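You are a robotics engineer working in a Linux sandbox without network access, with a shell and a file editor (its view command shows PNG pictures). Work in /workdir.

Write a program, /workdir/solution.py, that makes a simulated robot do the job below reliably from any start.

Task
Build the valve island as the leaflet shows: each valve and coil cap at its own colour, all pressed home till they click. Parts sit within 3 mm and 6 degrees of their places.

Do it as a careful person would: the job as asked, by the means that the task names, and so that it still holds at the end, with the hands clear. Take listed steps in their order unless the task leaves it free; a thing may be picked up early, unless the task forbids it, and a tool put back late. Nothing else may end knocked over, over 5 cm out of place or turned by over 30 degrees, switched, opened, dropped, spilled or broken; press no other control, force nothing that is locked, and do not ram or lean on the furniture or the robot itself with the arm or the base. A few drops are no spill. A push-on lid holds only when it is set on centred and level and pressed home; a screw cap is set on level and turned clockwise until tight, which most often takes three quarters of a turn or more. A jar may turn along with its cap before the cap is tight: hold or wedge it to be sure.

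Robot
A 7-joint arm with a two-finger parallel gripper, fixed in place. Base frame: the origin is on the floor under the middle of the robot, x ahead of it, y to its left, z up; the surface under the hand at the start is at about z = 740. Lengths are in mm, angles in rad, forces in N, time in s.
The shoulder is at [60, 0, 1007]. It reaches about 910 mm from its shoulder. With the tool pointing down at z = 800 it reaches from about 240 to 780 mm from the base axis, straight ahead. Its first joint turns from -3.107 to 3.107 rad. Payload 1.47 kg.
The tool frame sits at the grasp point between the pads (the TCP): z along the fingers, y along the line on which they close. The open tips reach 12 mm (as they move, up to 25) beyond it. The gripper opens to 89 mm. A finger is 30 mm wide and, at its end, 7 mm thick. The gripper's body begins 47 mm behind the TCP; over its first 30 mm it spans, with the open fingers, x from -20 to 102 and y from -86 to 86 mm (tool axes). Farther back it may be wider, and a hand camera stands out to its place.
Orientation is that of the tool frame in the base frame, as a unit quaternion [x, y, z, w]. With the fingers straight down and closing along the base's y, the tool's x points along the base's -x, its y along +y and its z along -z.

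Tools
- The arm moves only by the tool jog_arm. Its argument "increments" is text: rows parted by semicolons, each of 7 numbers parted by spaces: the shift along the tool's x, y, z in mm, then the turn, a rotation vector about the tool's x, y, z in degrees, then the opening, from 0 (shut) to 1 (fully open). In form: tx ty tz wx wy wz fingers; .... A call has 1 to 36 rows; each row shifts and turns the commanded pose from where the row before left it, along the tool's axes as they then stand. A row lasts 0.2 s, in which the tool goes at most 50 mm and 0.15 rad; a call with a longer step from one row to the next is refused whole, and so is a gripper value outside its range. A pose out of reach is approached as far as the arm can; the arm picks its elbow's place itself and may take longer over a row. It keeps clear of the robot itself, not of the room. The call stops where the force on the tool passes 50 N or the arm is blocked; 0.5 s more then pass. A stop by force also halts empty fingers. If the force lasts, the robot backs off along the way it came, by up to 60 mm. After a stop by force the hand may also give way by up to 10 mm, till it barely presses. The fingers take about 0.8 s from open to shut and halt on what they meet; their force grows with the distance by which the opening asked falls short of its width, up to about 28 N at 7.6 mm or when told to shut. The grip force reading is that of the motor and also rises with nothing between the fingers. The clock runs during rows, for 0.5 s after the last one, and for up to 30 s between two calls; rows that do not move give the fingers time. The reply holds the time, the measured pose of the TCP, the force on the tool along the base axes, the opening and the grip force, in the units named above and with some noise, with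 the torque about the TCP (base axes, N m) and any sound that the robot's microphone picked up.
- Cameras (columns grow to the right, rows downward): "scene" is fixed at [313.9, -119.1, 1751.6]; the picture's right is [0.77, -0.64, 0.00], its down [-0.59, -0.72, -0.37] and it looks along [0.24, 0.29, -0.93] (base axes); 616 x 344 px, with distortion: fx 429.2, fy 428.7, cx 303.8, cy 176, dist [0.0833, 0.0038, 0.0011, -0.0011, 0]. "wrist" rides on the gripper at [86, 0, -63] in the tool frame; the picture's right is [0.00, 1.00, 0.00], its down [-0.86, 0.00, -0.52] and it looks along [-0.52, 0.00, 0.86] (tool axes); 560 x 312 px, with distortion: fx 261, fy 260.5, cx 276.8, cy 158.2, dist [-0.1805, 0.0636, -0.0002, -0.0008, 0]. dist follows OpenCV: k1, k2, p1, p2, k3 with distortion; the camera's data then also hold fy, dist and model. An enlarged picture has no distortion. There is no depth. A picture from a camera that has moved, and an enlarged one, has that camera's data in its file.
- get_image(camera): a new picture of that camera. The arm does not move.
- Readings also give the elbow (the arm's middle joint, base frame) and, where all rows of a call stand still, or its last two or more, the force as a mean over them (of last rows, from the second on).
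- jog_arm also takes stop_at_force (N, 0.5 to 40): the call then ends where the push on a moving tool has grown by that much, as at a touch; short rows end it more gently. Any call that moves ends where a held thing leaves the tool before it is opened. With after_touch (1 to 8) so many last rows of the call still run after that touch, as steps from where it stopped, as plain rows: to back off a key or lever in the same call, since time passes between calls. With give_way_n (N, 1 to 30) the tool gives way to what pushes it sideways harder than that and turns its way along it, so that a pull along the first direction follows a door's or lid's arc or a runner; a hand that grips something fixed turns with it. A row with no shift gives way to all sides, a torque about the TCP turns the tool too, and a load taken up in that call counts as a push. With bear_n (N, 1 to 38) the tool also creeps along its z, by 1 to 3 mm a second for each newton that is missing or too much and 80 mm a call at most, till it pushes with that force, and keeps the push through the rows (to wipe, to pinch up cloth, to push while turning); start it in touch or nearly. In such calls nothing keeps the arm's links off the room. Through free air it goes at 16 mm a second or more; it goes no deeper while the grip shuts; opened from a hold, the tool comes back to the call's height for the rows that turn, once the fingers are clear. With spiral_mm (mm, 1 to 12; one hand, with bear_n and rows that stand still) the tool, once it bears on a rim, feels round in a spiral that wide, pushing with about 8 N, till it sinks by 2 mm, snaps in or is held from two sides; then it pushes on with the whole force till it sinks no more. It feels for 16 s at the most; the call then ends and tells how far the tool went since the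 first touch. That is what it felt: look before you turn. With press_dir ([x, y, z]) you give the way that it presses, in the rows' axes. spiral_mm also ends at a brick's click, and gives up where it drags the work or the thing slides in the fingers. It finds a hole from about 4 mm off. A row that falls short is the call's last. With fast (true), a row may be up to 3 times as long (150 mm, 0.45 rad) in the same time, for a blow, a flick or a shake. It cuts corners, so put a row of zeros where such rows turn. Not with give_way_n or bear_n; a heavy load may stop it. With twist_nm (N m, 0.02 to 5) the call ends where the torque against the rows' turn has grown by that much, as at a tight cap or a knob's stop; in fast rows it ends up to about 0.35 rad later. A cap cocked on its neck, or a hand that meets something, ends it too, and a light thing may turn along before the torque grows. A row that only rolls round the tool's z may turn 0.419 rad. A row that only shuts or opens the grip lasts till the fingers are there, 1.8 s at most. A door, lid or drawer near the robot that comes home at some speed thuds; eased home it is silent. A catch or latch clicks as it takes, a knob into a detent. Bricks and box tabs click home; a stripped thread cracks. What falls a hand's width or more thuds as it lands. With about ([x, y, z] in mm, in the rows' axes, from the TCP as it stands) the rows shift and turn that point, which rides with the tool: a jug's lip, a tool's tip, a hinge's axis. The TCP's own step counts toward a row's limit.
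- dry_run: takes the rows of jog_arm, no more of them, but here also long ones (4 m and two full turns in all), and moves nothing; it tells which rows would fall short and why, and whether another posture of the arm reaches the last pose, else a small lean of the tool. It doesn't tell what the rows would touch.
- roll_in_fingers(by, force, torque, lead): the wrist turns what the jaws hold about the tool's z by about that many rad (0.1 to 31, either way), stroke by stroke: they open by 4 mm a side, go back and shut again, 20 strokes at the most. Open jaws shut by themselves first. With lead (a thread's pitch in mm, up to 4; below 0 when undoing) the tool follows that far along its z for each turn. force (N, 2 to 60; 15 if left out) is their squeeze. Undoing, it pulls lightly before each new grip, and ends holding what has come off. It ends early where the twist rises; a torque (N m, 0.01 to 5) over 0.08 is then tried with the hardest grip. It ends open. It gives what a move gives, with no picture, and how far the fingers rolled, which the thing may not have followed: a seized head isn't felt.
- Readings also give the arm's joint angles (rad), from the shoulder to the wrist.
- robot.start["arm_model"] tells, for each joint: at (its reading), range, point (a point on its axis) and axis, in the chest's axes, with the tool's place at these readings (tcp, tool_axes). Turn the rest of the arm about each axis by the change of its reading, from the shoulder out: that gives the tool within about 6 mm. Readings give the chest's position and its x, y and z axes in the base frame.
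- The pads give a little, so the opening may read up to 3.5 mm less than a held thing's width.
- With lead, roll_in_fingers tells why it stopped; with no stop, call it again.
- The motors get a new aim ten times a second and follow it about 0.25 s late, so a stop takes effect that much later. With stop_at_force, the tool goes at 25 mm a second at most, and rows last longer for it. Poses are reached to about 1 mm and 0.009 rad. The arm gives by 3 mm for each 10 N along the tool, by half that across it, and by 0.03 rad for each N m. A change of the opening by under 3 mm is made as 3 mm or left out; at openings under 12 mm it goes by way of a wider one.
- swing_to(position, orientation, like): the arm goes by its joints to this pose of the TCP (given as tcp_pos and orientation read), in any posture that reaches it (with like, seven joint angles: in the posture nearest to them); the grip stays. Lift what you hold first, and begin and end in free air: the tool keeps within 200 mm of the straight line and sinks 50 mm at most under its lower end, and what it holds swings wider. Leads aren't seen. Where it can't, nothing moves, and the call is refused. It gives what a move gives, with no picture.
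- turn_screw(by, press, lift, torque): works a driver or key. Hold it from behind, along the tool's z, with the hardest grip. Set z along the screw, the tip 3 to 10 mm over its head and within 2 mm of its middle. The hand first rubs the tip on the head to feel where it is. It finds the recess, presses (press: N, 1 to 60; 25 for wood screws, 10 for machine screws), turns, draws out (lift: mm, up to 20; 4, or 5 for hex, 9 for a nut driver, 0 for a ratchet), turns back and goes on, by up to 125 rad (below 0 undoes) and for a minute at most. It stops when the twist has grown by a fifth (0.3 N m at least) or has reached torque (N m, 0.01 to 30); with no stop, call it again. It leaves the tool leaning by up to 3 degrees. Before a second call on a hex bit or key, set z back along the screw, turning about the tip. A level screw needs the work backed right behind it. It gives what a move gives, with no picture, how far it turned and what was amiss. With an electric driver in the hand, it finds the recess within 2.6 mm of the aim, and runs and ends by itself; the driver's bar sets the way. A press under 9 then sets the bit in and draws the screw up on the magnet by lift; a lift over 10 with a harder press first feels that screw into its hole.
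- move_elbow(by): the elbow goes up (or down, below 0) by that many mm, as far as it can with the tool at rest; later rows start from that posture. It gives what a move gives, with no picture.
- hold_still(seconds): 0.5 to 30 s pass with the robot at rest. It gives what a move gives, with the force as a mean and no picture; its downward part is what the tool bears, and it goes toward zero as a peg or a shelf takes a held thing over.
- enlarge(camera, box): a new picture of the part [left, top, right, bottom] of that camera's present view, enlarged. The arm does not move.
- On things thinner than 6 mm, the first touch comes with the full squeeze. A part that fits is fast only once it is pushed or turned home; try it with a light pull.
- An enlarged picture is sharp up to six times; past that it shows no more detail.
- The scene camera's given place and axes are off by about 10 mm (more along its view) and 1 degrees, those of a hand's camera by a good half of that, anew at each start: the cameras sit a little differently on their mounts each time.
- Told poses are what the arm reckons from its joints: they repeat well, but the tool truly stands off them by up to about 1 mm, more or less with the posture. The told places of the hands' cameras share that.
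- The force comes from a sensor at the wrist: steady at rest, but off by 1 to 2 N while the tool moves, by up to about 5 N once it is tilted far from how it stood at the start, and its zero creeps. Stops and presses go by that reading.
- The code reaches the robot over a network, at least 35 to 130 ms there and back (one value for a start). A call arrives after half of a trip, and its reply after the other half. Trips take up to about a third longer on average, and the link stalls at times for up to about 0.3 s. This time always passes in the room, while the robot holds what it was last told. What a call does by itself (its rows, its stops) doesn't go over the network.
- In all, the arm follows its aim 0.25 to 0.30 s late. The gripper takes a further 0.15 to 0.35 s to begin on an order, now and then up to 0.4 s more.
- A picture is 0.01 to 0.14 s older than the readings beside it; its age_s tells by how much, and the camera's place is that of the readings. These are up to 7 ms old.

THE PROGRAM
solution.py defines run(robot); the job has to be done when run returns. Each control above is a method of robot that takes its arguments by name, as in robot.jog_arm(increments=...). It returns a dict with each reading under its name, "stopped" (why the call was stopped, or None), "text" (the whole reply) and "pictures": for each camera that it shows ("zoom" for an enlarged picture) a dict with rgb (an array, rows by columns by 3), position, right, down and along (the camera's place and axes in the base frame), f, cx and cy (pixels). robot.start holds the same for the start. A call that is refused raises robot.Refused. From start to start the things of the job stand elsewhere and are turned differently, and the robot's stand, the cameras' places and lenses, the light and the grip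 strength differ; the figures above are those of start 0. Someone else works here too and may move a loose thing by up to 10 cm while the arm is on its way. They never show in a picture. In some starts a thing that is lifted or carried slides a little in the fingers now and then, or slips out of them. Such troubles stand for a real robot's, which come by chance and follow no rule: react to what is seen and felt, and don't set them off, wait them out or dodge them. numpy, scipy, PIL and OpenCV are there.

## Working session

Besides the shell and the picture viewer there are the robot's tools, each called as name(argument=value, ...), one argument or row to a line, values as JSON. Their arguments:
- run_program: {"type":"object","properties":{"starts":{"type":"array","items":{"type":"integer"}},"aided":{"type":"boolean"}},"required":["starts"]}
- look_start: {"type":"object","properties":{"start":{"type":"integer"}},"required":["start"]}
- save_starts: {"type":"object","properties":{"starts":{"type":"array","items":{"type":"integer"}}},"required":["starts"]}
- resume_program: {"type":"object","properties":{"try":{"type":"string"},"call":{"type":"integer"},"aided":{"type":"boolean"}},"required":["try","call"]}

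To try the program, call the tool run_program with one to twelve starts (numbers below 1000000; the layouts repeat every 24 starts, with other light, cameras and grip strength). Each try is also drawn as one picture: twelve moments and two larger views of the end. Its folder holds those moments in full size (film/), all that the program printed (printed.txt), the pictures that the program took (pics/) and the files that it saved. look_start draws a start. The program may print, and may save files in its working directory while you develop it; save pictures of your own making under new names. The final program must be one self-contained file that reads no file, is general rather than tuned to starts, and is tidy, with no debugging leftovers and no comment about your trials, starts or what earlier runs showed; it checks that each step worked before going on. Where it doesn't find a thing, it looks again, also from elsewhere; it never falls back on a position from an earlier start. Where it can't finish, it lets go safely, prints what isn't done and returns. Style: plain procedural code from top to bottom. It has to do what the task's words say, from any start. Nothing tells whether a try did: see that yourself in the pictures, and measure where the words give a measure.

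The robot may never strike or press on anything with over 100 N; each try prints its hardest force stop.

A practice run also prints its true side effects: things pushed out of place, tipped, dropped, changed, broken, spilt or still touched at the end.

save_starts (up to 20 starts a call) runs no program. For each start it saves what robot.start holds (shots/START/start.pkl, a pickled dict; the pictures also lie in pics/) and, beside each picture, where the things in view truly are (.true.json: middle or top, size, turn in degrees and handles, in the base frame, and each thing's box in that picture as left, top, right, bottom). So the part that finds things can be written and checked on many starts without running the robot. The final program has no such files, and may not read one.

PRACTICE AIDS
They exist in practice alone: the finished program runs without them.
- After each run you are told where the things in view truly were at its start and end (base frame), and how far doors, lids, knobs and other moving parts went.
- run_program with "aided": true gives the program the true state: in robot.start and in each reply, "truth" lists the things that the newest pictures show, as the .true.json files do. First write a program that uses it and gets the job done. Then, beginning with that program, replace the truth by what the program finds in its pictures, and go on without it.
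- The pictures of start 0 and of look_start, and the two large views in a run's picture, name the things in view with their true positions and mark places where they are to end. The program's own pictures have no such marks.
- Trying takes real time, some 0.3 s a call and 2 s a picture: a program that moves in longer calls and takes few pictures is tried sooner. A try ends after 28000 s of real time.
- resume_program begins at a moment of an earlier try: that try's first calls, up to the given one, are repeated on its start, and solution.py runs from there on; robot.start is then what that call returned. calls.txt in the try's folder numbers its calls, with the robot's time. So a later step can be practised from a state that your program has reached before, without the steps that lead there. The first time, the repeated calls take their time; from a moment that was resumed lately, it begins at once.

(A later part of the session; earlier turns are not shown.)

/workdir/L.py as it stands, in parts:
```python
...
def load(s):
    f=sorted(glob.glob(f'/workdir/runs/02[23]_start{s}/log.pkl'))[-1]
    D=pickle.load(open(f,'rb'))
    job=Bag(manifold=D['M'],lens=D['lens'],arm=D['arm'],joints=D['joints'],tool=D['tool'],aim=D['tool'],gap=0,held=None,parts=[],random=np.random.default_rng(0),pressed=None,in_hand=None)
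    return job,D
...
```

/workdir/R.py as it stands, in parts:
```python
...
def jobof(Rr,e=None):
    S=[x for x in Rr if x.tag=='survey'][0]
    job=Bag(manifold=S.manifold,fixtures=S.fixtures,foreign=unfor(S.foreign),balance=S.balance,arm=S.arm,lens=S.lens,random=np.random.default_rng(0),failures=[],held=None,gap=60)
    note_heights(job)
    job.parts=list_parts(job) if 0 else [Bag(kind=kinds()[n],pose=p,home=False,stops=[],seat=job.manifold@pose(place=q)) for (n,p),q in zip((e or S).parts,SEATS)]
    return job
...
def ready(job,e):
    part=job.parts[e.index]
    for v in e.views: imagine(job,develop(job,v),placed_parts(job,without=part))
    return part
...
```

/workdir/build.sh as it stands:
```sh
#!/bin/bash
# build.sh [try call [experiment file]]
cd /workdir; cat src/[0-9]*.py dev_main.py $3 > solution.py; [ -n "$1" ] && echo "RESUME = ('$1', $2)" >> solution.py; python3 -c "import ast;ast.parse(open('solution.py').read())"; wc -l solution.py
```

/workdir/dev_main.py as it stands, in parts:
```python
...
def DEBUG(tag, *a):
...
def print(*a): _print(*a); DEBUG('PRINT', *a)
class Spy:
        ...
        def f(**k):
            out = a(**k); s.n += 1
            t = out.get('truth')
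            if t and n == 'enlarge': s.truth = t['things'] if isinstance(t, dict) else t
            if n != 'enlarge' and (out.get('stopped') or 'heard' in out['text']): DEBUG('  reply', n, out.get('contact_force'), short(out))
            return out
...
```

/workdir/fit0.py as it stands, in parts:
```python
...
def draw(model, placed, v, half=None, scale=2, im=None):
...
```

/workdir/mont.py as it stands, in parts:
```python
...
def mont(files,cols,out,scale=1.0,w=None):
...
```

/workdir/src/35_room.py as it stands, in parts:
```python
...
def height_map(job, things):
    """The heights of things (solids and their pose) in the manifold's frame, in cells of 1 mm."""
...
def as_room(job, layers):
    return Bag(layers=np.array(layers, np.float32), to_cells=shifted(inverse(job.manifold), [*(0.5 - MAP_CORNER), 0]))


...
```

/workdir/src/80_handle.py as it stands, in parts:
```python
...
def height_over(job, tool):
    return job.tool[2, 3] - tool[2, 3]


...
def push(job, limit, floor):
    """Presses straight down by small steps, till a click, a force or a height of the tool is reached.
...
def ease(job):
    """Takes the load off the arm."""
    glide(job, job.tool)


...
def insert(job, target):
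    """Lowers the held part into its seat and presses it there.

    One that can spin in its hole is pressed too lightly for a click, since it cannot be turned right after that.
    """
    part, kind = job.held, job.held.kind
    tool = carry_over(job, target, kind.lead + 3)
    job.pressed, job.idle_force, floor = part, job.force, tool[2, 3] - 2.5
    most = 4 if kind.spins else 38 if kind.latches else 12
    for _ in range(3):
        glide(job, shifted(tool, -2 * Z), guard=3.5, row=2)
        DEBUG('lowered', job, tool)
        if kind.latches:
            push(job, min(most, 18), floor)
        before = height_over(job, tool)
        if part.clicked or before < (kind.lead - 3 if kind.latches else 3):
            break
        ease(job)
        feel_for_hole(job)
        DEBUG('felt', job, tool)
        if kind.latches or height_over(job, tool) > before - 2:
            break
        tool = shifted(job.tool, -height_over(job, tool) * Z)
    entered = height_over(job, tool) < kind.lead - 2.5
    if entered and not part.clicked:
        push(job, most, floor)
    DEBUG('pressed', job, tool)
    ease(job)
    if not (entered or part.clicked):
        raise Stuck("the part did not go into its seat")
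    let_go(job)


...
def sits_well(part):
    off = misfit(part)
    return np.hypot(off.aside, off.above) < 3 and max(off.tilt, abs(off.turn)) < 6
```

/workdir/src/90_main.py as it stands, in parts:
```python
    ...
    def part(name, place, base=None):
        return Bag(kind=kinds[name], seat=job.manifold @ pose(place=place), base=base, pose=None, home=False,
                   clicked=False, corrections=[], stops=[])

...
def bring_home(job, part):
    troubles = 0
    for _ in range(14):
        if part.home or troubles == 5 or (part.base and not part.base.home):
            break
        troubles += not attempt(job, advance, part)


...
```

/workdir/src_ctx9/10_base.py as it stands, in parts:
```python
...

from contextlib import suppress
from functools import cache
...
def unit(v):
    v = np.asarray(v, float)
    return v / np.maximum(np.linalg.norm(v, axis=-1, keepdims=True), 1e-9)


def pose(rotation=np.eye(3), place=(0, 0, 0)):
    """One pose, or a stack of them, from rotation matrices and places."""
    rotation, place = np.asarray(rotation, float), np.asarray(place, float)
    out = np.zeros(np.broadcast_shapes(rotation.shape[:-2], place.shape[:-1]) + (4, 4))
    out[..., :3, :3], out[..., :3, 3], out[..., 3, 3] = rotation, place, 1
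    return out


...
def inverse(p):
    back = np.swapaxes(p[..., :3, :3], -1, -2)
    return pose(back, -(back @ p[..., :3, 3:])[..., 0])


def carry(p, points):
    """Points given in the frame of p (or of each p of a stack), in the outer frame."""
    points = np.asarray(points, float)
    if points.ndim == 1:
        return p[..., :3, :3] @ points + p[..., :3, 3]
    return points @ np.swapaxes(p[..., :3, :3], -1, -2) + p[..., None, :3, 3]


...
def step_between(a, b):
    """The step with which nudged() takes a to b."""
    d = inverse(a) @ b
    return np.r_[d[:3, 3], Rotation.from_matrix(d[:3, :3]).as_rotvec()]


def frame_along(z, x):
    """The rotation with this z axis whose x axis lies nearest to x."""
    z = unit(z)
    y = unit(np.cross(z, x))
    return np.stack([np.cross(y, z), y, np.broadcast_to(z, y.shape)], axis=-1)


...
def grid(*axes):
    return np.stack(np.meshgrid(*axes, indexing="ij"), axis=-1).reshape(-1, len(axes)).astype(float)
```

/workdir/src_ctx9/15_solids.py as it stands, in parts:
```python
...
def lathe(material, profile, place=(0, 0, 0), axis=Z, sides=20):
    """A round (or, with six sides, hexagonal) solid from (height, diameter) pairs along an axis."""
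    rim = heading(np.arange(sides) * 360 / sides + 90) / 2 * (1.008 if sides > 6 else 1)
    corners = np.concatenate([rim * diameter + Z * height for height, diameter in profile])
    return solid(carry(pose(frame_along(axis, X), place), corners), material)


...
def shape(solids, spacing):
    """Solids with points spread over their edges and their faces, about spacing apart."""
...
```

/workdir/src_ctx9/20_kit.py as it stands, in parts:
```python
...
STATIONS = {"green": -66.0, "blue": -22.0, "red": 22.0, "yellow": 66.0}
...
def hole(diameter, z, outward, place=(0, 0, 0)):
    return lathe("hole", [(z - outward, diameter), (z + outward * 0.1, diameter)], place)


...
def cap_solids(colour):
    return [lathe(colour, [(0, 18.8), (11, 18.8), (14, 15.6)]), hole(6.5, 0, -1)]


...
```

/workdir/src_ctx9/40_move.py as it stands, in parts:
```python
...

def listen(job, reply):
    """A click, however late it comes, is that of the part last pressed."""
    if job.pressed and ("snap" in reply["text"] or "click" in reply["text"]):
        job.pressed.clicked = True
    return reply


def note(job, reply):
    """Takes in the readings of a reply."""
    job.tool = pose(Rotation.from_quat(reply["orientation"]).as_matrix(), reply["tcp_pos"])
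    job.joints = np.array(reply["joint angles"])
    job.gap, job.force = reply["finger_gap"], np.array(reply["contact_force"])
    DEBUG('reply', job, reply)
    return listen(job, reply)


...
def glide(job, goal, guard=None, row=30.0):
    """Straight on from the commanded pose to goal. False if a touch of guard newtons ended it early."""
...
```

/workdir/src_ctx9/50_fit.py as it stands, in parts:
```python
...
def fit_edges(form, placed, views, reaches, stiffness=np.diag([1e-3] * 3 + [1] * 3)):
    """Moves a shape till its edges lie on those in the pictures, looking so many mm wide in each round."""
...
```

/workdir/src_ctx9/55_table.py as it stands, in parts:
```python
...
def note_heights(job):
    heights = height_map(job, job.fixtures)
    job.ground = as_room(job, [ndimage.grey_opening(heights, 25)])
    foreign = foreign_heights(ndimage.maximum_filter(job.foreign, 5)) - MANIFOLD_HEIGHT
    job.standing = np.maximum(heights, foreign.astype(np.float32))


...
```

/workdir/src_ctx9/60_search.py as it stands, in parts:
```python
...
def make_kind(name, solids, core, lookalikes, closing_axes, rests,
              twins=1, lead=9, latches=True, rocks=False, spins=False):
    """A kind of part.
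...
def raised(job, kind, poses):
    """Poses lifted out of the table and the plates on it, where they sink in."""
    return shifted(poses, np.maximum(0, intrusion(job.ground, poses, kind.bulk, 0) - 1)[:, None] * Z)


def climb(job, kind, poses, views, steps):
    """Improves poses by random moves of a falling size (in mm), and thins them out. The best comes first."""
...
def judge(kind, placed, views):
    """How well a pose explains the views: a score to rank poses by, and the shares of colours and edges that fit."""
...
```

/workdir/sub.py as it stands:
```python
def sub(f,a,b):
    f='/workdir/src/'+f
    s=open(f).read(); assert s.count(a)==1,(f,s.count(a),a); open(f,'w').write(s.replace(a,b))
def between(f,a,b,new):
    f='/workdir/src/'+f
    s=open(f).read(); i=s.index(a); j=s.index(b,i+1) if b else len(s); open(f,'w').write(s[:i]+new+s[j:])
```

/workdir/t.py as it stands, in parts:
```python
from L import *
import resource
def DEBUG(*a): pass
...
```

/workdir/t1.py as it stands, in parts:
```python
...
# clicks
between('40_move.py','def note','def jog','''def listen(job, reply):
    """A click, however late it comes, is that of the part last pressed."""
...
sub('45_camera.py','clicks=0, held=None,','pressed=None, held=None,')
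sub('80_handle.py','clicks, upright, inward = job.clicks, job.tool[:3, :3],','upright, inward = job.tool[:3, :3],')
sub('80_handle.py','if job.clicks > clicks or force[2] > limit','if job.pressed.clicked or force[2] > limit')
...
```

View /workdir/v/a.png

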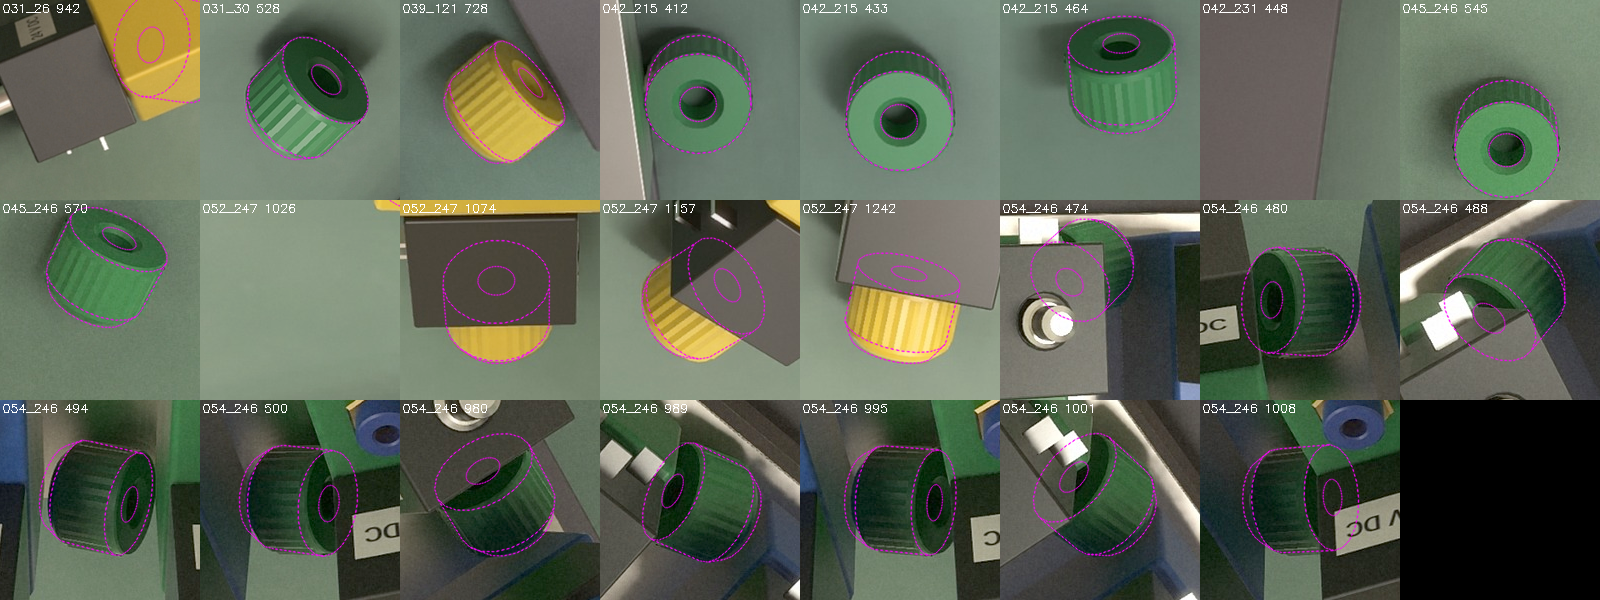

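```bash
cd /workdir && cat > t92.py <<'E'
from R import *
np.set_printoptions(suppress=True,precision=2,linewidth=200)
D=pickle.load(open('caps.pkl','rb'))
dirs=unit([d for d in grid(*[(-1,0,1)]*3) if d.any()]); turns=frame_along(dirs,(1,2,3))
def body(c): return lathe(c, [(0, 18.8), (11, 18.8), (14, 15.6)])
V={'0':lambda c:[body(c),hole(6.5,0,-1)],
   '1':lambda c:[body(c),lathe(c,[(-0.1,9.2),(1,9.2)])],
   '2':lambda c:[body(c),lathe(c,[(-0.1,9.2),(1,9.2)]),lathe(c,[(-0.15,6.4),(1,6.4)])]}
K={(v,c):make_kind(c+' cap',f(c),0,turns,[X],[],twins=12) for v,f in V.items() for c in STATIONS}
for r,S,e in D[int(sys.argv[1])::2]:
    for v in e.views: v.rgb=np.ascontiguousarray(cv2.imdecode(v.png,1)[...,::-1])
    job=jobof([S],e); part=ready(job,e); views=e.views
    b=judge(part.kind,e.pose,views)
    if b.colours<0.55 or b.edges<0.3: continue
    line=f'{r[:3]}_{r[9:]:3} {e.call:4} {e.name[:3]} t{np.degrees(np.arccos(e.pose[2,2])):3.0f} e{b.edges:.2f}'
    for v in V:
        kind=K[v,e.name.split()[0]]
        P=e.pose@kind.lookalikes
        P=np.concatenate([P,climb(job,kind,P,views,[(3,26),(3,26),(2,26),(2,26),(1,26),(1,26)])])
        F=[judge(kind,p,views) for p in raised(job,kind,np.array([fit_edges(kind.form,p,views,(3,2.5,2,1.5,1.2,1)) for p in P]))]
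        F.sort(key=lambda f:-f.score); riv=[f for f in F if f.pose[:3,2]@F[0].pose[:3,2]<0.9][0]
        line+=f' | d{np.degrees(np.arccos(min(1,F[0].pose[:3,2]@e.pose[:3,2]))):3.0f} e{F[0].edges:.2f} m{F[0].score-riv.score:4.0f}'
    print(line,flush=True)
    for v in e.views: vars(v).clear()
E
(OMP_NUM_THREADS=1 OPENBLAS_NUM_THREADS=1 python3 t92.py 0 > o0.txt & OMP_NUM_THREADS=1 OPENBLAS_NUM_THREADS=1 python3 t92.py 1 > o1.txt; wait); sort o0.txt o1.txt
```

```text
029_0    626 yel t  4 e0.63 | d  2 e0.63 m 460 | d  1 e0.63 m 249 | d  1 e0.63 m 264
029_11   639 yel t  2 e0.69 | d  1 e0.69 m 425 | d  0 e0.68 m 115 | d  2 e0.68 m 276
029_12   653 yel t  2 e0.72 | d  1 e0.72 m 394 | d  0 e0.72 m 139 | d  0 e0.72 m 247
029_4    752 yel t 86 e0.64 | d  0 e0.64 m 430 | d  1 e0.65 m 407 | d  2 e0.64 m 513
029_4    778 yel t  1 e0.68 | d  0 e0.68 m 617 | d  0 e0.68 m 418 | d  0 e0.68 m 524
031_26   723 yel t  1 e0.66 | d  1 e0.66 m 784 | d  0 e0.66 m 598 | d  1 e0.67 m 735
031_26  1030 yel t  2 e0.58 | d178 e0.69 m  18 | d180 e0.67 m 323 | d179 e0.68 m 457
031_27   504 red t  2 e0.59 | d  1 e0.59 m 417 | d  1 e0.59 m 149 | d  1 e0.60 m 279
031_29   581 red t  0 e0.64 | d  0 e0.65 m 732 | d  0 e0.64 m 531 | d  0 e0.64 m 667
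031_30    77 gre t 59 e0.44 | d  1 e0.45 m 205 | d178 e0.43 m 173 | d172 e0.45 m   2
031_30   528 gre t 88 e0.56 | d  0 e0.56 m 397 | d  0 e0.57 m 399 | d  0 e0.56 m 465
031_30   553 gre t  2 e0.56 | d  0 e0.57 m 764 | d  0 e0.56 m 590 | d  0 e0.57 m 716
031_30   719 yel t  1 e0.72 | d  0 e0.72 m 535 | d  0 e0.72 m 261 | d  1 e0.72 m 400
031_39   496 yel t  2 e0.66 | d  1 e0.65 m 760 | d  0 e0.66 m 470 | d  0 e0.66 m 781
039_121  728 yel t 86 e0.60 | d  1 e0.60 m 149 | d  1 e0.61 m 272 | d  1 e0.60 m 309
039_122  522 yel t  1 e0.66 | d  1 e0.66 m 513 | d  1 e0.66 m 299 | d  1 e0.66 m 418
039_127  529 yel t 15 e0.69 | d  0 e0.69 m 995 | d  0 e0.69 m 746 | d  0 e0.69 m 671
039_128  619 red t  2 e0.68 | d  0 e0.68 m 522 | d  0 e0.68 m 263 | d  0 e0.68 m 336
039_129  604 red t  1 e0.62 | d  1 e0.62 m 326 | d  1 e0.61 m  78 | d  0 e0.62 m 221
039_130  733 red t  2 e0.66 | d  0 e0.65 m 679 | d  0 e0.65 m 468 | d  0 e0.66 m 536
039_131  628 red t  2 e0.58 | d  0 e0.58 m 952 | d  1 e0.58 m 763 | d  0 e0.58 m 873
039_132  613 red t  2 e0.66 | d  0 e0.66 m 783 | d  0 e0.66 m 558 | d  0 e0.66 m 707
042_212  574 blu t  2 e0.62 | d  0 e0.63 m 494 | d  1 e0.62 m 241 | d  0 e0.62 m 356
042_213  742 blu t  2 e0.64 | d  2 e0.64 m 383 | d  1 e0.64 m 145 | d  1 e0.64 m 249
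042_213  806 yel t 23 e0.58 | d  0 e0.58 m 362 | d  0 e0.73 m 612 | d  0 e0.59 m 258
042_214  489 gre t  1 e0.62 | d  0 e0.62 m 324 | d  0 e0.62 m  85 | d  0 e0.62 m 185
042_215  412 gre t179 e0.57 | d  2 e0.59 m 128 | d  1 e0.58 m 347 | d  1 e0.58 m 472
042_215  433 gre t179 e0.58 | d  1 e0.59 m 171 | d  0 e0.58 m 359 | d  1 e0.59 m 474
042_215  464 gre t 89 e0.49 | d  2 e0.51 m 235 | d  2 e0.53 m 391 | d  3 e0.52 m 277
042_215  606 yel t  2 e0.71 | d  0 e0.71 m 490 | d  0 e0.71 m 232 | d  0 e0.71 m 362
042_231  524 red t  2 e0.59 | d  1 e0.59 m 506 | d  0 e0.59 m 122 | d  0 e0.59 m 252
045_246   74 gre t 64 e0.45 | d  4 e0.45 m  33 | d  1 e0.44 m  24 | d  2 e0.44 m  23
045_246  545 gre t179 e0.59 | d  0 e0.59 m 222 | d  0 e0.59 m 458 | d  0 e0.59 m 581
045_246  570 gre t 87 e0.50 | d  2 e0.51 m 140 | d  1 e0.51 m 178 | d  1 e0.51 m 210
045_246  610 gre t 46 e0.64 | d  0 e0.64 m 536 | d  2 e0.63 m 370 | d  1 e0.63 m 343
045_246  640 gre t  2 e0.61 | d  1 e0.61 m 425 | d  0 e0.61 m 212 | d  1 e0.61 m 311
045_247  577 gre t  1 e0.63 | d  0 e0.63 m 404 | d  0 e0.63 m 149 | d  0 e0.63 m 275
049_247  683 yel t  1 e0.70 | d  1 e0.70 m 537 | d  0 e0.70 m 282 | d  1 e0.70 m 386
052_247 1074 yel t 94 e0.51 | d  3 e0.51 m 318 | d  0 e0.50 m 179 | d  0 e0.48 m 157
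052_247 1157 yel t 95 e0.43 | d  2 e0.44 m  36 | d 86 e0.44 m  37 | d 86 e0.44 m  36
052_247 1242 yel t 92 e0.54 | d  1 e0.55 m 167 | d  1 e0.54 m 133 | d  1 e0.52 m  79
054_246   74 gre t 17 e0.38 | d 84 e0.42 m  19 | d174 e0.41 m  44 | d172 e0.42 m 160
054_246  437 gre t 24 e0.42 | d 89 e0.45 m  87 | d 80 e0.49 m 136 | d 79 e0.49 m  63
054_246  474 gre t123 e0.56 | d 17 e0.55 m   9 | d  8 e0.57 m  56 | d 25 e0.55 m  93
054_246  480 gre t123 e0.53 | d 12 e0.58 m 205 | d  6 e0.53 m  18 | d  5 e0.54 m 156
054_246  488 gre t117 e0.50 | d  6 e0.51 m  57 | d  6 e0.54 m 163 | d  7 e0.53 m 157
054_246  494 gre t116 e0.56 | d  1 e0.56 m  57 | d  3 e0.56 m 121 | d  3 e0.54 m 114
054_246  500 gre t117 e0.55 | d  0 e0.54 m 120 | d  0 e0.52 m  75 | d  0 e0.52 m  50
054_246  538 blu t  2 e0.61 | d  1 e0.61 m 447 | d  1 e0.61 m 225 | d  0 e0.61 m 288
054_246  980 gre t117 e0.55 | d  5 e0.58 m  77 | d  6 e0.58 m 115 | d  6 e0.58 m  87
054_246  989 gre t109 e0.57 | d  1 e0.56 m  89 | d  1 e0.56 m  93 | d  0 e0.55 m  95
054_246  995 gre t111 e0.54 | d  1 e0.54 m 155 | d  2 e0.53 m 143 | d  1 e0.52 m 159
054_246 1001 gre t111 e0.52 | d  1 e0.53 m  37 | d  2 e0.51 m  30 | d  7 e0.48 m 102
054_246 1008 gre t108 e0.53 | d  0 e0.53 m  77 | d  1 e0.53 m  55 | d  0 e0.53 m  50
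054_252  637 blu t  1 e0.60 | d  2 e0.61 m 416 | d  3 e0.61 m 210 | d  3 e0.61 m 302
054_253  771 yel t  3 e0.63 | d  0 e0.63 m1228 | d  1 e0.63 m1154 | d  0 e0.63 m1271
054_254  537 blu t  1 e0.58 | d  0 e0.58 m 744 | d  0 e0.58 m 548 | d  1 e0.58 m 679
054_255  476 yel t  2 e0.68 | d  0 e0.68 m 908 | d  0 e0.69 m 700 | d  0 e0.69 m 834
054_256  817 blu t  1 e0.61 | d  1 e0.61 m1009 | d  0 e0.61 m 819 | d  0 e0.61 m 978
054_256  891 yel t 20 e0.69 | d  0 e0.69 m 908 | d  0 e0.69 m 741 | d  1 e0.69 m 806
```

```bash
cd /workdir && cat > t93.py <<'E'
exec(open('t92.py').read().split('for r,S,e in D')[0])
ims=[]
for r,S,e in D:
    if (r[9:],e.call) not in [('30',77),('246',74),('246',437)]: continue
    for v in e.views: v.rgb=np.ascontiguousarray(cv2.imdecode(v.png,1)[...,::-1])
    job=jobof([S],e); part=ready(job,e); views=e.views
    kind=K['2',e.name.split()[0]]
    P=e.pose@kind.lookalikes
    P=np.concatenate([P,climb(job,kind,P,views,[(3,26),(3,26),(2,26),(2,26),(1,26),(1,26)])])
    Q=np.array([fit_edges(kind.form,p,views,(3,2.5,2,1.5,1.2,1)*2) for p in P])
    F=[judge(kind,p,views) for p in raised(job,kind,Q)]
    o=np.argsort([-f.score for f in F])
    print(r,e.call)
    for k in o[:6]: print('  ',k,round(F[k].score),round(float(F[k].edges),2),(inverse(job.manifold)@F[k].pose)[:3,2],carry(inverse(job.manifold)@F[k].pose,kind.middle),'lift',round(F[k].pose[2,3]-Q[k][2,3],1),round(judge(kind,Q[k],views).score))
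    for v in views:
        im=draw(kind.form,F[o[0]].pose,v,scale=1.3); h,w=im.shape[:2]
        ims.append(np.ascontiguousarray(im[h//2-150:h//2+150,w//2-150:w//2+150]))
mont(ims,6,'v/a.png',1.0)
E
python3 t93.py
```

```text
031_start30 77
   3 2697 0.43 [-0.58  0.41 -0.71] [137.1  -21.28 -21.67] lift 0.0 2697
   35 2680 0.37 [ 0.84 -0.42 -0.35] [137.59 -23.44 -22.19] lift 0.0 2680
   21 2664 0.39 [-0.28 -0.71  0.65] [137.16 -23.65 -21.3 ] lift 0.2 2667
   47 2657 0.37 [ 0.26  0.58 -0.78] [137.79 -22.52 -22.21] lift 0.0 2657
   39 2648 0.38 [-0.31 -0.68  0.67] [137.16 -23.65 -21.29] lift 0.4 2670
   33 2630 0.37 [-0.35 -0.63  0.69] [137.01 -23.56 -21.35] lift 0.5 2646
045_start246 74
   12 3041 0.43 [-0.83  0.08 -0.55] [136.86 -22.7  -20.63] lift 0.0 3041
   38 3011 0.45 [ 0.84 -0.21  0.49] [138.11 -23.24 -20.47] lift 0.0 3011
   13 3007 0.44 [ 0.88 -0.12  0.46] [138.03 -22.95 -20.65] lift 0.0 3007
   28 2974 0.44 [ 0.88 -0.17  0.45] [138.15 -23.14 -20.75] lift 0.0 2974
   14 2859 0.4 [-0.78  0.57  0.25] [137.45 -22.74 -20.13] lift 0.0 2859
   41 2831 0.38 [-0.33 -0.94 -0.07] [137.04 -23.33 -20.4 ] lift 0.0 2831
054_start246 74
   39 2387 0.38 [-0.33 -0.95 -0.03] [136.74 -23.   -20.87] lift 0.0 2387
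   45 2298 0.36 [ 0.88 -0.36 -0.31] [137.59 -22.49 -20.75] lift 0.0 2298
   24 2271 0.35 [ 0.88 -0.38 -0.29] [137.7  -22.57 -20.42] lift 0.0 2271
   44 2242 0.37 [-0.02  0.91 -0.41] [136.18 -21.15 -21.58] lift 0.0 2242
   6 2232 0.35 [ 0.03  0.89 -0.46] [136.63 -21.79 -20.95] lift 0.0 2232
   46 2224 0.34 [ 0.33  0.21 -0.92] [137.81 -22.54 -21.89] lift 0.0 2224
054_start246 437
   37 2501 0.43 [ 0.99 -0.1   0.1 ] [136.81 -22.77 -19.07] lift 0.0 2501
   28 2487 0.41 [-0.4  -0.09  0.91] [136.9  -22.92 -20.13] lift 0.0 2487
   13 2485 0.42 [-0.41 -0.    0.91] [136.87 -23.03 -20.2 ] lift 0.0 2485
   30 2467 0.4 [ 0.1  -0.88  0.46] [137.18 -23.33 -20.16] lift 0.0 2467
   44 2444 0.38 [ 0.06  0.9  -0.43] [136.93 -22.19 -20.76] lift 0.0 2444
   42 2418 0.38 [-0.06  0.92 -0.4 ] [137.08 -22.41 -20.75] lift 0.0 2418
```

View /workdir/v/a.png

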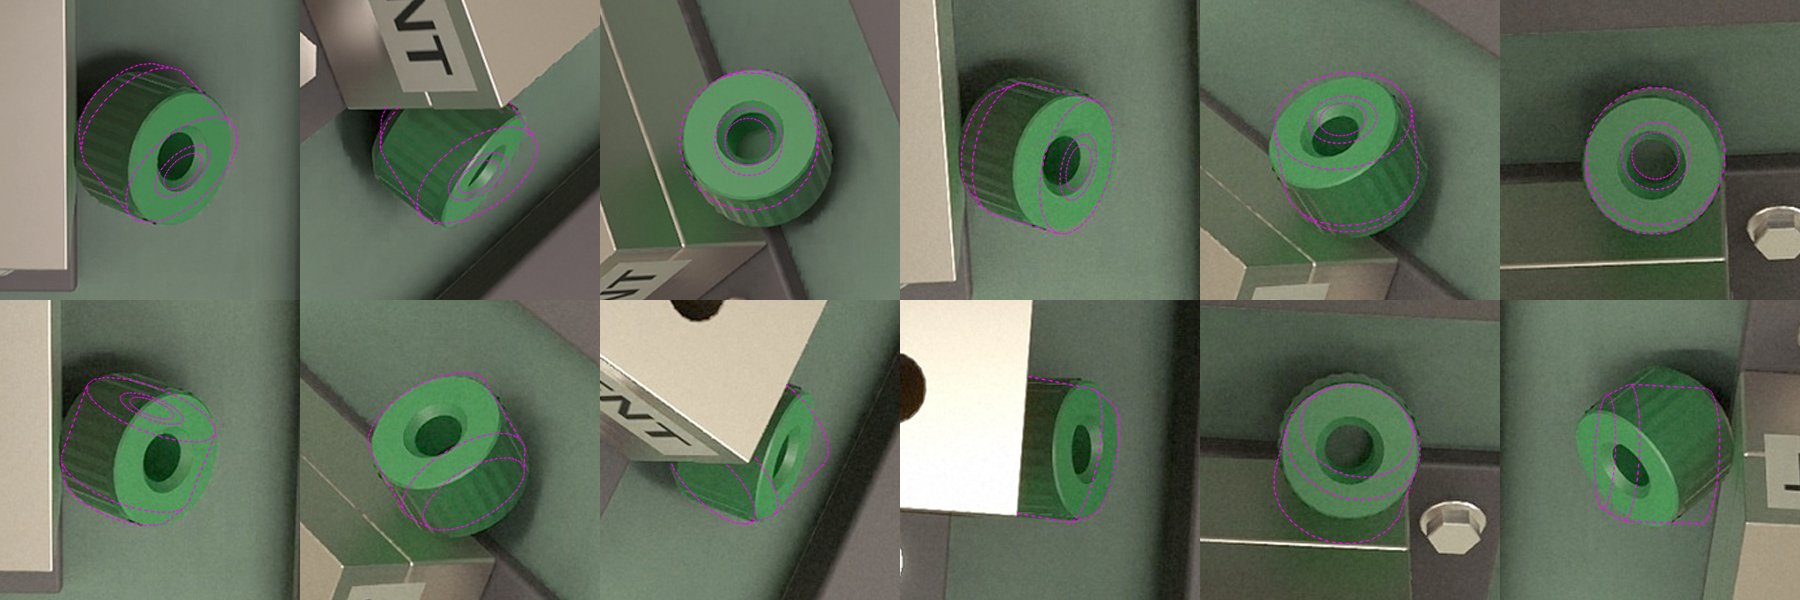

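```bash
cd /workdir && cat src/35_room.py src/55_table.py; grep -n "ground" src/*.py | grep -v "^src/55\|^src/35"
```

```text
# ---------------------------------------------------------------- the hand's shape and the room around it

FULL_GAP = 88.8
CLEARANCES = (0, 1, 4, 8, 18, 70)
BARE, TIGHT, ROOMY, BODY, SWING, LINK = range(6)
MAP_CORNER, MAP_SIZE = np.array([-520, -330]), np.array([1160, 680])
SKY = 2000.0
SWING_FLOOR = 60.0
LINE_OF_SIGHT = np.linspace((86, 0, -63), (18, 0, 18), 25)


def tip_reach(gap):
    """How far the fingertips stand beyond the TCP. The fingers swing on parallel links."""
    return np.sqrt(55 ** 2 - (gap / 2 - 9) ** 2) - 30.0


@cache
def hand_shape(shut, opened):
    """The hand in the tool's frame, with all that its fingers sweep between two gaps."""
    def slab(side, *outline):
        return solid([(s * x, side * y, z) for x, y, z in outline for s in (-1, 1)], "hand")

    inner, outer, tip, back = shut / 2, opened / 2, tip_reach(shut), tip_reach(opened) - 38
    fingers = [slab(side, (15, inner, tip), (15, outer + 7, tip), (15, inner, back), (15, outer + 7, back),
                    (9, outer + 13, tip - 9), (9, outer + 18, back)) for side in (-1, 1)]
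    links = [slab(side, (14, inner + 2, back), (14, outer + 18, back), (15, outer + 50, back - 24),
                  (15, outer + 50, back - 42), (15, 12, -50), (15, 45, -95))
             for side in (-1, 1)]
    body = [solid([*grid((-22, 22), (-46, 46), (-47,)), *grid((-35, 35), (-50, 50), (-90, -155))], "hand"),
            block("hand", (-55, -30), (-17, 17), (-125, -80)),
            block("hand", (72, 104), (-24, 24), (-100, -61)),
            solid([*grid((72, 104), (-14, 14), (-98,)), *grid((30,), (-14, 14), (-110, -155))], "hand"),
            lathe("hand", [(-155, 90), (-225, 90)], sides=8)]
    fine, rough = shape(fingers, 2.4), shape(links + body, 7)
    fine, rough = [np.concatenate([s.corners, s.edges.at, s.faces.at]) for s in (fine, rough)]
    return Bag(fingers=fingers + links, solids=fingers + links + body, points=np.concatenate([fine, rough]),
               levels=np.repeat([TIGHT, BODY], [len(fine), len(rough)]))


def footprint(corners, size):
    """The cells of a map that a convex set of corners (given in cells) covers."""
    border = cv2.convexHull(np.round(corners[:, 1::-1] * 16).astype(np.int32))
    return cv2.fillConvexPoly(np.zeros(size, np.uint8), border, 1, shift=4)


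def height_map(job, things):
    """The heights of things (solids and their pose) in the manifold's frame, in cells of 1 mm."""
    heights = np.full(MAP_SIZE, -MANIFOLD_HEIGHT, np.float32)
    for solids, placed in things:
        to_map = shifted(inverse(job.manifold) @ placed, [*-MAP_CORNER, 0])
        for body in solids:
            corners = carry(to_map, body.corners)
            low, high = np.clip([corners.min(0)[:2], corners.max(0)[:2] + 2], 0, MAP_SIZE).astype(int)
            cells = grid(*map(range, low, high), [0])
            enter, leave = ray_span(body, carry(inverse(to_map), cells), to_map[2, :3])
            window = heights[low[0]:high[0], low[1]:high[1]]
            np.maximum(window, np.where(enter < leave, leave, -np.inf).reshape(window.shape), out=window)
    return heights


def as_room(job, layers):
    return Bag(layers=np.array(layers, np.float32), to_cells=shifted(inverse(job.manifold), [*(0.5 - MAP_CORNER), 0]))


def make_room(job, heights):
    """A height map, grown by each of the clearances."""
    layers, grown = [], 0
    for clearance in CLEARANCES:
        while grown < clearance:
            step = clearance - grown if clearance - grown > 20 else min(5, clearance - grown)
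            form = cv2.MORPH_RECT if step > 20 else cv2.MORPH_ELLIPSE
            heights, grown = cv2.dilate(heights, cv2.getStructuringElement(form, (2 * step + 1,) * 2)), grown + step
        layers.append(heights + clearance)
    layers[SWING] = np.maximum(layers[SWING], SWING_FLOOR)
    return as_room(job, layers)


def placed_parts(job, without=None):
    return [(part.kind.solids, part.pose) for part in job.parts if part.pose is not None and part is not without]


def room_of(job, things):
    """The room with its fixtures, all that is foreign, and these things."""
    return make_room(job, np.maximum(job.standing, height_map(job, things)))


def in_batches(poses, points):
    """For one batch of the poses after the other: its slice, and x, y and z of the points in each of its poses."""
    frames, points = poses[:, :3].astype(np.float32), np.c_[points, np.ones(len(points))].astype(np.float32)
    size = 300000 // len(points) + 1
    for first in range(0, len(frames), size):
        yield np.s_[first:first + size], np.swapaxes(frames[first:first + size], 0, 1) @ points.T


def intrusion(room, poses, points, levels):
    """For each pose, how far it has to rise till all its points are clear (below 0: they are)."""
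    out = np.zeros(len(poses))
    for batch, (x, y, z) in in_batches(room.to_cells @ poses, points):
        x, y = (np.clip(v, 0, size - 1).astype(np.int32) for v, size in zip((x, y), MAP_SIZE))
        out[batch] = (room.layers.take((levels * MAP_SIZE[0] + x) * MAP_SIZE[1] + y) - z).max(1)
    return out


def arm_intrusion(job, room, joints):
    """How far the forearm and the wrist come too near to the room, for a stack of postures."""
    points, _, _ = arm_frames(job.arm, joints)
    elbow, wrist, flange = points[:, 3], points[:, 5], points[:, 6]
    along = [elbow + share * (wrist - elbow) for share in np.linspace(0, 1, 6)] + [flange]
    places = pose(place=np.stack(along, 1).reshape(-1, 3))
    return intrusion(room, places, np.zeros((1, 3)), LINK).reshape(len(joints), -1).max(1)


# ---------------------------------------------------------------- the table, the boards and all that is foreign

def floor_plans(job, views, materials, height, cell):
    """For each view, a map of where it shows these materials at this height over the table (nan: not in sight)."""
    cells = grid(*(np.arange(0, size, cell) for size in MAP_SIZE), [height - MANIFOLD_HEIGHT]) + [*MAP_CORNER, 0]
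    points = carry(job.manifold, cells)
    wanted = np.isin(likelihoods()[:FOREIGN].argmax(0), [MATERIALS.index(material) for material in materials])
    for view in views:
        layer = np.where(view.materials == MATERIALS.index("hand"), np.nan, wanted.take(view.bins)).astype(np.float32)
        yield sample(layer, project(view, points).reshape(*-(-MAP_SIZE // cell), 2), outside=np.nan)


def mean_of(plans):
    plans = np.array(list(plans))
    return (np.nansum(plans, axis=0) / np.maximum(np.isfinite(plans).sum(0), 1)).astype(np.float32)


def colour_balance(job, views):
    """The gains that give the table in front of the manifold its usual colour."""
    points = carry(job.manifold, grid(range(-120, 121, 10), range(-200, -60, 10), [-MANIFOLD_HEIGHT]))
    colours = np.concatenate([sample(view.rgb, project(view, points)[None])[0] for view in views]).astype(float)
    colours = colours[colours.min(1) > 45]
    return np.array(TABLE_COLOUR) / (np.median(colours / colours[:, 1:2], axis=0) * np.median(colours[:, 1]))


def find_boards(job, views):
    """The boards' solids and poses: dark plates with table around them and white rails or pins on them."""
    cell, found = 3, []
    table, plate, white = (mean_of(floor_plans(job, views, materials, height, cell))
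                           for materials, height in ((["table"], 0), (["board"], 9), (["white", "steel", "alloy"], 18)))

    def matched(layer, bodies, angle):
        marks = [footprint(carry(pose(turn(Z, angle)), body) / cell + 55, (111, 111)) for body in bodies]
        return cv2.filter2D(layer, -1, np.mean([mark / mark.sum() for mark in marks], axis=0).astype(np.float32))

    boards, angles = board_solids(), np.arange(0, 360, 3)
    beside = [grid((side * 79, side * 100), (-122, 122), [0]) for side in (-1, 1)]
    scores = np.zeros((len(boards), len(angles), *table.shape), np.float32)
    for k, angle in enumerate(angles):
        scores[:, k] = [matched(white, [body.corners for body in solids[1:]], angle) for solids in boards]
        scores[:, k] += matched(0.5 * (plate - table), [boards[0][0].corners], angle) + matched(table, beside, angle)
    while scores.max() > 1.1:
        board, k, *place = np.unravel_index(scores.argmax(), scores.shape)
        rough = job.manifold @ pose(turn(Z, angles[k]), (*np.array(place) * cell + MAP_CORNER, -MANIFOLD_HEIGHT))
        level = np.diag([1, 1, 1e7, 1e11, 1e11, 1])
        found.append((boards[board], fit_edges(shape(boards[board], 4), rough, views, (6, 5, 4, 3, 3, 2), level)))
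        scores[board] = scores[..., np.linalg.norm(np.indices(table.shape).T - place, axis=2).T * cell < 140] = 0
    return found


def foreign_ground(job, views):
    """The map's cells under large things that are not of this kit, such as a wall or the leaflet.

    A cell that no picture shows counts like the nearest one that does.
    """
    seen, bare = np.zeros((2, *MAP_SIZE), bool)
    for plan in floor_plans(job, views, ["table"], 0, 1):
        seen, bare = seen | np.isfinite(plan), bare | (plan > 0.9)
    unseen = ndimage.maximum_filter(~seen, 15)
    nearest = ndimage.distance_transform_edt(unseen, return_distances=False, return_indices=True)
    covered = ndimage.binary_fill_holes(ndimage.median_filter(~bare, 5))[tuple(nearest)]
    own = ndimage.maximum_filter(height_map(job, job.fixtures) > -MANIFOLD_HEIGHT, 9)
    return ndimage.grey_opening(ndimage.grey_closing(covered & ~own, 9), 65)


def foreign_heights(foreign):
    """The room to leave over foreign things, from the table up.

    A leaflet at the back leans away on its stand, a wall runs all along the table, and other kit lies on boards.
    """
    y = np.arange(MAP_SIZE[1])
    from_front = y - np.maximum.accumulate(np.where(foreign, -SKY, y), axis=1)
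    pieces = ndimage.label(foreign)[0]
    boards = np.minimum(150, 15 + 3.5 * ndimage.distance_transform_edt(foreign))
    return foreign * np.where(np.isin(pieces, pieces[:, -1]), 10 + 2 * from_front, boards)


def note_heights(job):
    heights = height_map(job, job.fixtures)
    job.ground = as_room(job, [ndimage.grey_opening(heights, 25)])
    foreign = foreign_heights(ndimage.maximum_filter(job.foreign, 5)) - MANIFOLD_HEIGHT
    job.standing = np.maximum(heights, foreign.astype(np.float32))


def map_table(job, views):
    """Finds the boards and what is foreign, and notes their heights."""
    job.fixtures, job.foreign = [(manifold_solids(), job.manifold)], np.zeros(MAP_SIZE, bool)
    for view in views:
        imagine(job, view, [])
    job.fixtures += find_boards(job, views)
    job.foreign = foreign_ground(job, views)
    note_heights(job)
src/60_search.py:85:    return shifted(poses, np.maximum(0, intrusion(job.ground, poses, kind.bulk, 0) - 1)[:, None] * Z)
src/60_search.py:182:    ground = job.ground.layers[0][tuple(cells.T)]
src/60_search.py:183:    return np.concatenate([carry(job.manifold, np.c_[cells + MAP_CORNER, ground + up]) for up in (8, 16, 26)])
```

```bash
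cd /workdir && python3 - <<'E'
from sub import *
sub('55_table.py','''def note_heights(job):
    heights = height_map(job, job.fixtures)
    job.ground = as_room(job, [ndimage.grey_opening(heights, 25)])
''','''def note_heights(job):
    """Notes all that stands, and the ground for parts: its plates are drawn in a little, as a part may lean on them."""
    heights = height_map(job, job.fixtures)
    job.ground = as_room(job, [ndimage.maximum_filter(ndimage.minimum_filter(heights, 25), 19)])
''')
E
python3 t93.py
```

```text
031_start30 77
   26 3568 0.63 [-0.67 -0.06 -0.74] [136.2  -23.23 -22.55] lift 0.4 3581
   51 3403 0.57 [-0.61 -0.02 -0.79] [136.24 -22.89 -22.7 ] lift 0.9 3469
   32 3229 0.55 [0.71 0.07 0.7 ] [137.79 -22.83 -20.92] lift 0.0 3229
   27 3228 0.56 [0.72 0.09 0.69] [137.77 -22.79 -20.94] lift 0.0 3228
   34 3222 0.55 [0.73 0.1  0.67] [137.72 -22.8  -20.94] lift 0.0 3222
   13 3217 0.55 [0.74 0.12 0.67] [137.73 -22.7  -21.09] lift 0.0 3217
045_start246 74
   30 3827 0.63 [-0.69 -0.   -0.72] [135.89 -22.63 -21.7 ] lift 0.0 3827
   37 3822 0.63 [-0.7  -0.01 -0.72] [135.82 -22.64 -21.67] lift 0.0 3822
   42 3799 0.63 [-0.7   0.01 -0.71] [135.74 -22.54 -21.66] lift 0.0 3799
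   26 3341 0.54 [0.73 0.01 0.68] [137.55 -22.67 -19.59] lift 0.0 3341
   27 3328 0.54 [0.74 0.01 0.68] [137.51 -22.68 -19.65] lift 0.0 3328
   28 3322 0.53 [0.73 0.01 0.68] [137.55 -22.65 -19.6 ] lift 0.0 3322
054_start246 74
   32 3256 0.59 [-0.66 -0.01 -0.75] [136.04 -22.78 -21.82] lift 0.0 3256
   28 3249 0.59 [-0.66 -0.01 -0.75] [136.01 -22.77 -21.82] lift 0.0 3249
   35 3245 0.59 [-0.66 -0.01 -0.75] [136.02 -22.76 -21.8 ] lift 0.0 3245
   31 3148 0.58 [-0.71 -0.03 -0.71] [135.65 -22.75 -21.84] lift 0.0 3148
   12 3035 0.53 [-0.52  0.04 -0.85] [136.29 -22.52 -22.66] lift 0.0 3035
   29 2895 0.53 [0.75 0.04 0.66] [137.28 -22.83 -20.18] lift 0.0 2895
054_start246 437
   26 3295 0.63 [-0.66 -0.01 -0.75] [136.22 -22.69 -21.98] lift 0.0 3295
   30 3294 0.63 [-0.66 -0.02 -0.75] [136.24 -22.71 -22.07] lift 0.0 3294
   29 3288 0.63 [-0.66 -0.02 -0.75] [136.23 -22.78 -22.09] lift 0.0 3288
   50 3000 0.56 [-0.77 -0.05 -0.64] [136.48 -22.97 -20.73] lift 0.0 3000
   15 2933 0.54 [-0.8  -0.02 -0.6 ] [136.45 -22.96 -21.  ] lift 0.0 2933
   43 2861 0.55 [0.72 0.09 0.69] [137.18 -23.04 -20.39] lift 0.0 2861
```

```bash
cd /workdir && cat > t94.py <<'E'
import glob,re,collections,numpy as np
low=collections.defaultdict(list); pr=collections.defaultdict(list)
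for f in sorted(glob.glob('runs/0[345]*/log.txt')):
    if int(f[5:8])<39: continue
    k=None; first=False; last=None
    for l in open(f):
        m=re.match(r'\[(\d+) \d+s\] move: (.*) cost',l)
        if m: k=m[2].split()[-1]; first=True
        m=re.match(r'\[(\d+) \d+s\] (lowered|pressed): \[(.*?)\]',l)
        if m and k:
            v=np.array(m[3].split(),float)
            if m[2]=='lowered' and first: low[k].append((v[2],f[5:17],m[1])); first=False
            if m[2]=='pressed': last=[round(float(np.hypot(*v[:2])),1),float(v[2]),'snap' in l,f[5:17],m[1]]; pr[k].append(last)
        m=re.match(r'.*(misfit|PRINT): (.*)',l)
        if m and last: last.append(m[2][:30]); last=None
for k in low:
    print(k,len(low[k]),[(float(a),b,c) for a,b,c in sorted(low[k])[-5:]])
    for x in sorted(pr[k])[-5:]: print('    ',x)
E
python3 t94.py
```

```text
valve 89 [(9.5, '054_start246', '128'), (9.7, '054_start252', '334'), (10.0, '054_start253', '210'), (11.0, '045_start246', '309'), (14.5, '042_start213', '88')]
     [2.4, -2.9, False, '054_start256', '167', '1.8 3.2 4.3 0.2 False']
     [2.5, -2.6, True, '054_start254', '137', '0.8 -0.3 0.6 0.1 True']
     [3.6, -0.8, True, '045_start247', '348', '0.7 0.7 3.8 -0.2 True']
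     [4.6, -3.4, False, '045_start246', '323', '1.3 3.5 4.1 0.3 False']
     [8.0, 10.3, False, '042_start213', '96', 'green valve: the part did not ']
coil 90 [(28.9, '054_start252', '473'), (29.7, '042_start211', '451'), (33.5, '039_start121', '518'), (33.5, '054_start246', '346'), (33.9, '039_start130', '640')]
     [0.8, 0.8, False, '039_start132', '525', '1.0 0.2 1.1 -0.2 False']
     [0.9, 0.1, False, '039_start127', '407', '1.0 0.3 0.8 -0.3 False']
     [1.0, 0.4, False, '054_start253', '623', '0.3 0.4 0.6 0.1 False']
     [1.0, 1.6, False, '054_start252', '480', '0.4 1.0 0.4 0.1 False']
     [1.3, 3.4, False, '042_start211', '460', '1.2 0.4 2.3 -0.7 False']
cap 92 [(8.9, '054_start246', '521'), (10.0, '052_start247', '1090'), (10.4, '045_start246', '523'), (10.7, '052_start247', '1004'), (13.3, '054_start246', '452')]
     [1.3, 8.7, False, '052_start247', '1096', 'yellow cap: the part did not g']
     [1.4, 0.4, True, '045_start246', '630', '0.5 -0.0 1.8 0 True']
     [5.4, 7.0, False, '052_start247', '1011', 'yellow cap: the part did not g']
     [6.9, -3.4, False, '045_start246', '601', '5.5 3.3 46.2 0 False']
     [7.4, -3.9, False, '054_start246', '465', '23.5 -51.5 123.0 0 False']
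silencer 45 [(9.4, '049_start247', '764'), (9.4, '054_start255', '630'), (9.7, '039_start132', '758'), (9.7, '054_start256', '1146'), (10.4, '042_start211', '869')]
     [2.0, 1.3, False, '042_start211', '793', '0.3 1.1 0.9 0.7 False']
     [2.1, 0.1, False, '054_start246', '748', '0.8 0.3 2.3 14.2 False']
     [2.4, 1.7, False, '042_start211', '873', '0.3 0.8 0.8 6.9 False']
     [2.8, -0.2, False, '045_start246', '807', '0.2 0.7 0.3 17.0 False']
     [4.4, -3.4, False, '039_start131', '777', '0.2 0.4 0.4 -2.5 False']
elbow 25 [(8.9, '054_start246', '933'), (9.0, '045_start247', '853'), (9.0, '054_start253', '1092'), (9.2, '039_start131', '922'), (9.5, '039_start130', '1210')]
     [2.2, 0.6, False, '054_start246', '938', '0.3 0.3 0.4 0.8 False']
     [2.4, -2.8, False, '039_start131', '935', '0.7 -0.6 0.4 -2.8 True']
     [3.2, -1.5, False, '042_start213', '1156', '0.5 -0.3 1.6 0.5 False']
     [5.3, 4.1, False, '045_start246', '1066', '20.5 -8.6 95.6 145.8 False']
     [6.1, 5.2, False, '039_start130', '1214', '9.2 3.2 56.8 -3.2 False']
```

```bash
cd /workdir && python3 - <<'E'
from sub import *
sub('20_kit.py','''    return [lathe(colour, [(0, 18.8), (11, 18.8), (14, 15.6)]), hole(6.5, 0, -1)]
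''','''    countersink, bore = lathe(colour, [(-0.1, 9.2), (1, 9.2)]), lathe(colour, [(-0.15, 6.4), (1, 6.4)])
    return [lathe(colour, [(0, 18.8), (11, 18.8), (14, 15.6)]), countersink, bore]
''')
between('40_move.py','def listen','def note(','''def listen(job, reply):
    """A click, however late it comes, is that of the part last pressed. With a pop, a part comes loose again."""
    for sound in re.findall(r"\\b(snap|click|pop)\\b", reply["text"]) if job.pressed else ():
        if sound == "pop":
            loosened = job.held or job.pressed
            loosened.clicked = loosened.home = False
        else:
            job.pressed.clicked = True
    return reply


''')
sub('10_base.py','from contextlib','import re\nfrom contextlib')
sub('80_handle.py','''    """Takes the load off the arm."""
    glide(job, job.tool)''','''    """Takes the load off the arm, slowly enough that it does not tug at what it holds."""
    glide(job, job.tool, row=3)''')
sub('80_handle.py','''    """
    part, kind = job.held, job.held.kind
    tool = carry''','''    """
    def in_seat():
        return height_over(job, tool) < kind.lead - 2.5 and np.linalg.norm((job.tool - tool)[:2, 3]) < 5

    part, kind = job.held, job.held.kind
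    tool = carry''')
sub('80_handle.py','''        DEBUG('lowered', job, tool)
''','''        DEBUG('lowered', job, tool)
        if height_over(job, tool) > kind.lead + 3.3:
            break
''')
sub('80_handle.py','''    entered = height_over(job, tool) < kind.lead - 2.5
    if entered and not part.clicked:
        push(job, most, floor)
    DEBUG('pressed', job, tool)
    ease(job)
    if not (entered or part.clicked):
''','''    if in_seat() and not part.clicked:
        push(job, most, floor)
    DEBUG('pressed', job, tool)
    entered = in_seat()
    ease(job)
    DEBUG('eased', job.force, step_between(job.aim, job.tool))
    if not (entered or part.clicked):
''')
E
grep -h "heard" runs/0[45]*/log.txt | sed 's/.*heard: //; s/ ;.*//' | sort | uniq -c
cat > e8.py <<'E'

def experiment(job):
    part = job.parts[WHICH]
    bring_home(job, part)
    print(part.kind.name, part.home, part.clicked, sits_well(part))
WHICH = 11
E
python3 - <<'E'
import pickle
for r,lo,hi in (('054_start256',870,900),('042_start212',520,610),('054_start246',60,90),('054_start246',420,440)):
    print(r,[e.call for e in pickle.load(open(f'/workdir/runs/{r}/rec.pkl','rb')) if e.tag=='state' and lo<e.call<hi])
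E
grep -n "listen(" src/*.py
```

```text
      4 pop
    264 snap
      7 thud
054_start256 [877, 884]
042_start212 [528, 535, 567, 574, 606]
054_start246 [67, 79]
054_start246 [424, 431]
src/40_move.py:5:def listen(job, reply):
src/40_move.py:22:    return listen(job, reply)
src/45_camera.py:33:    picture = listen(job, job.robot.enlarge(camera="wrist", box=[int(round(b)) for b in box]))["pictures"]["zoom"]
```

```bash
cd /workdir && grep -h "snap\|click" runs/*/log.txt | sed 's/heard: snap//' | grep "snap\|click" | cut -c1-220 | head -5; python3 - <<'E'
from sub import *
sub('40_move.py','r"\\b(snap|click|pop)\\b"','"snap|click|pop"')
E
./build.sh 054_start256 884 e8.py
```

```text
[738 2255s]   reply: jog_arm [-1.4, 1.1, 25.3] , snap
[1043 856s] PRINT: clicked True
2096 solution.py
```

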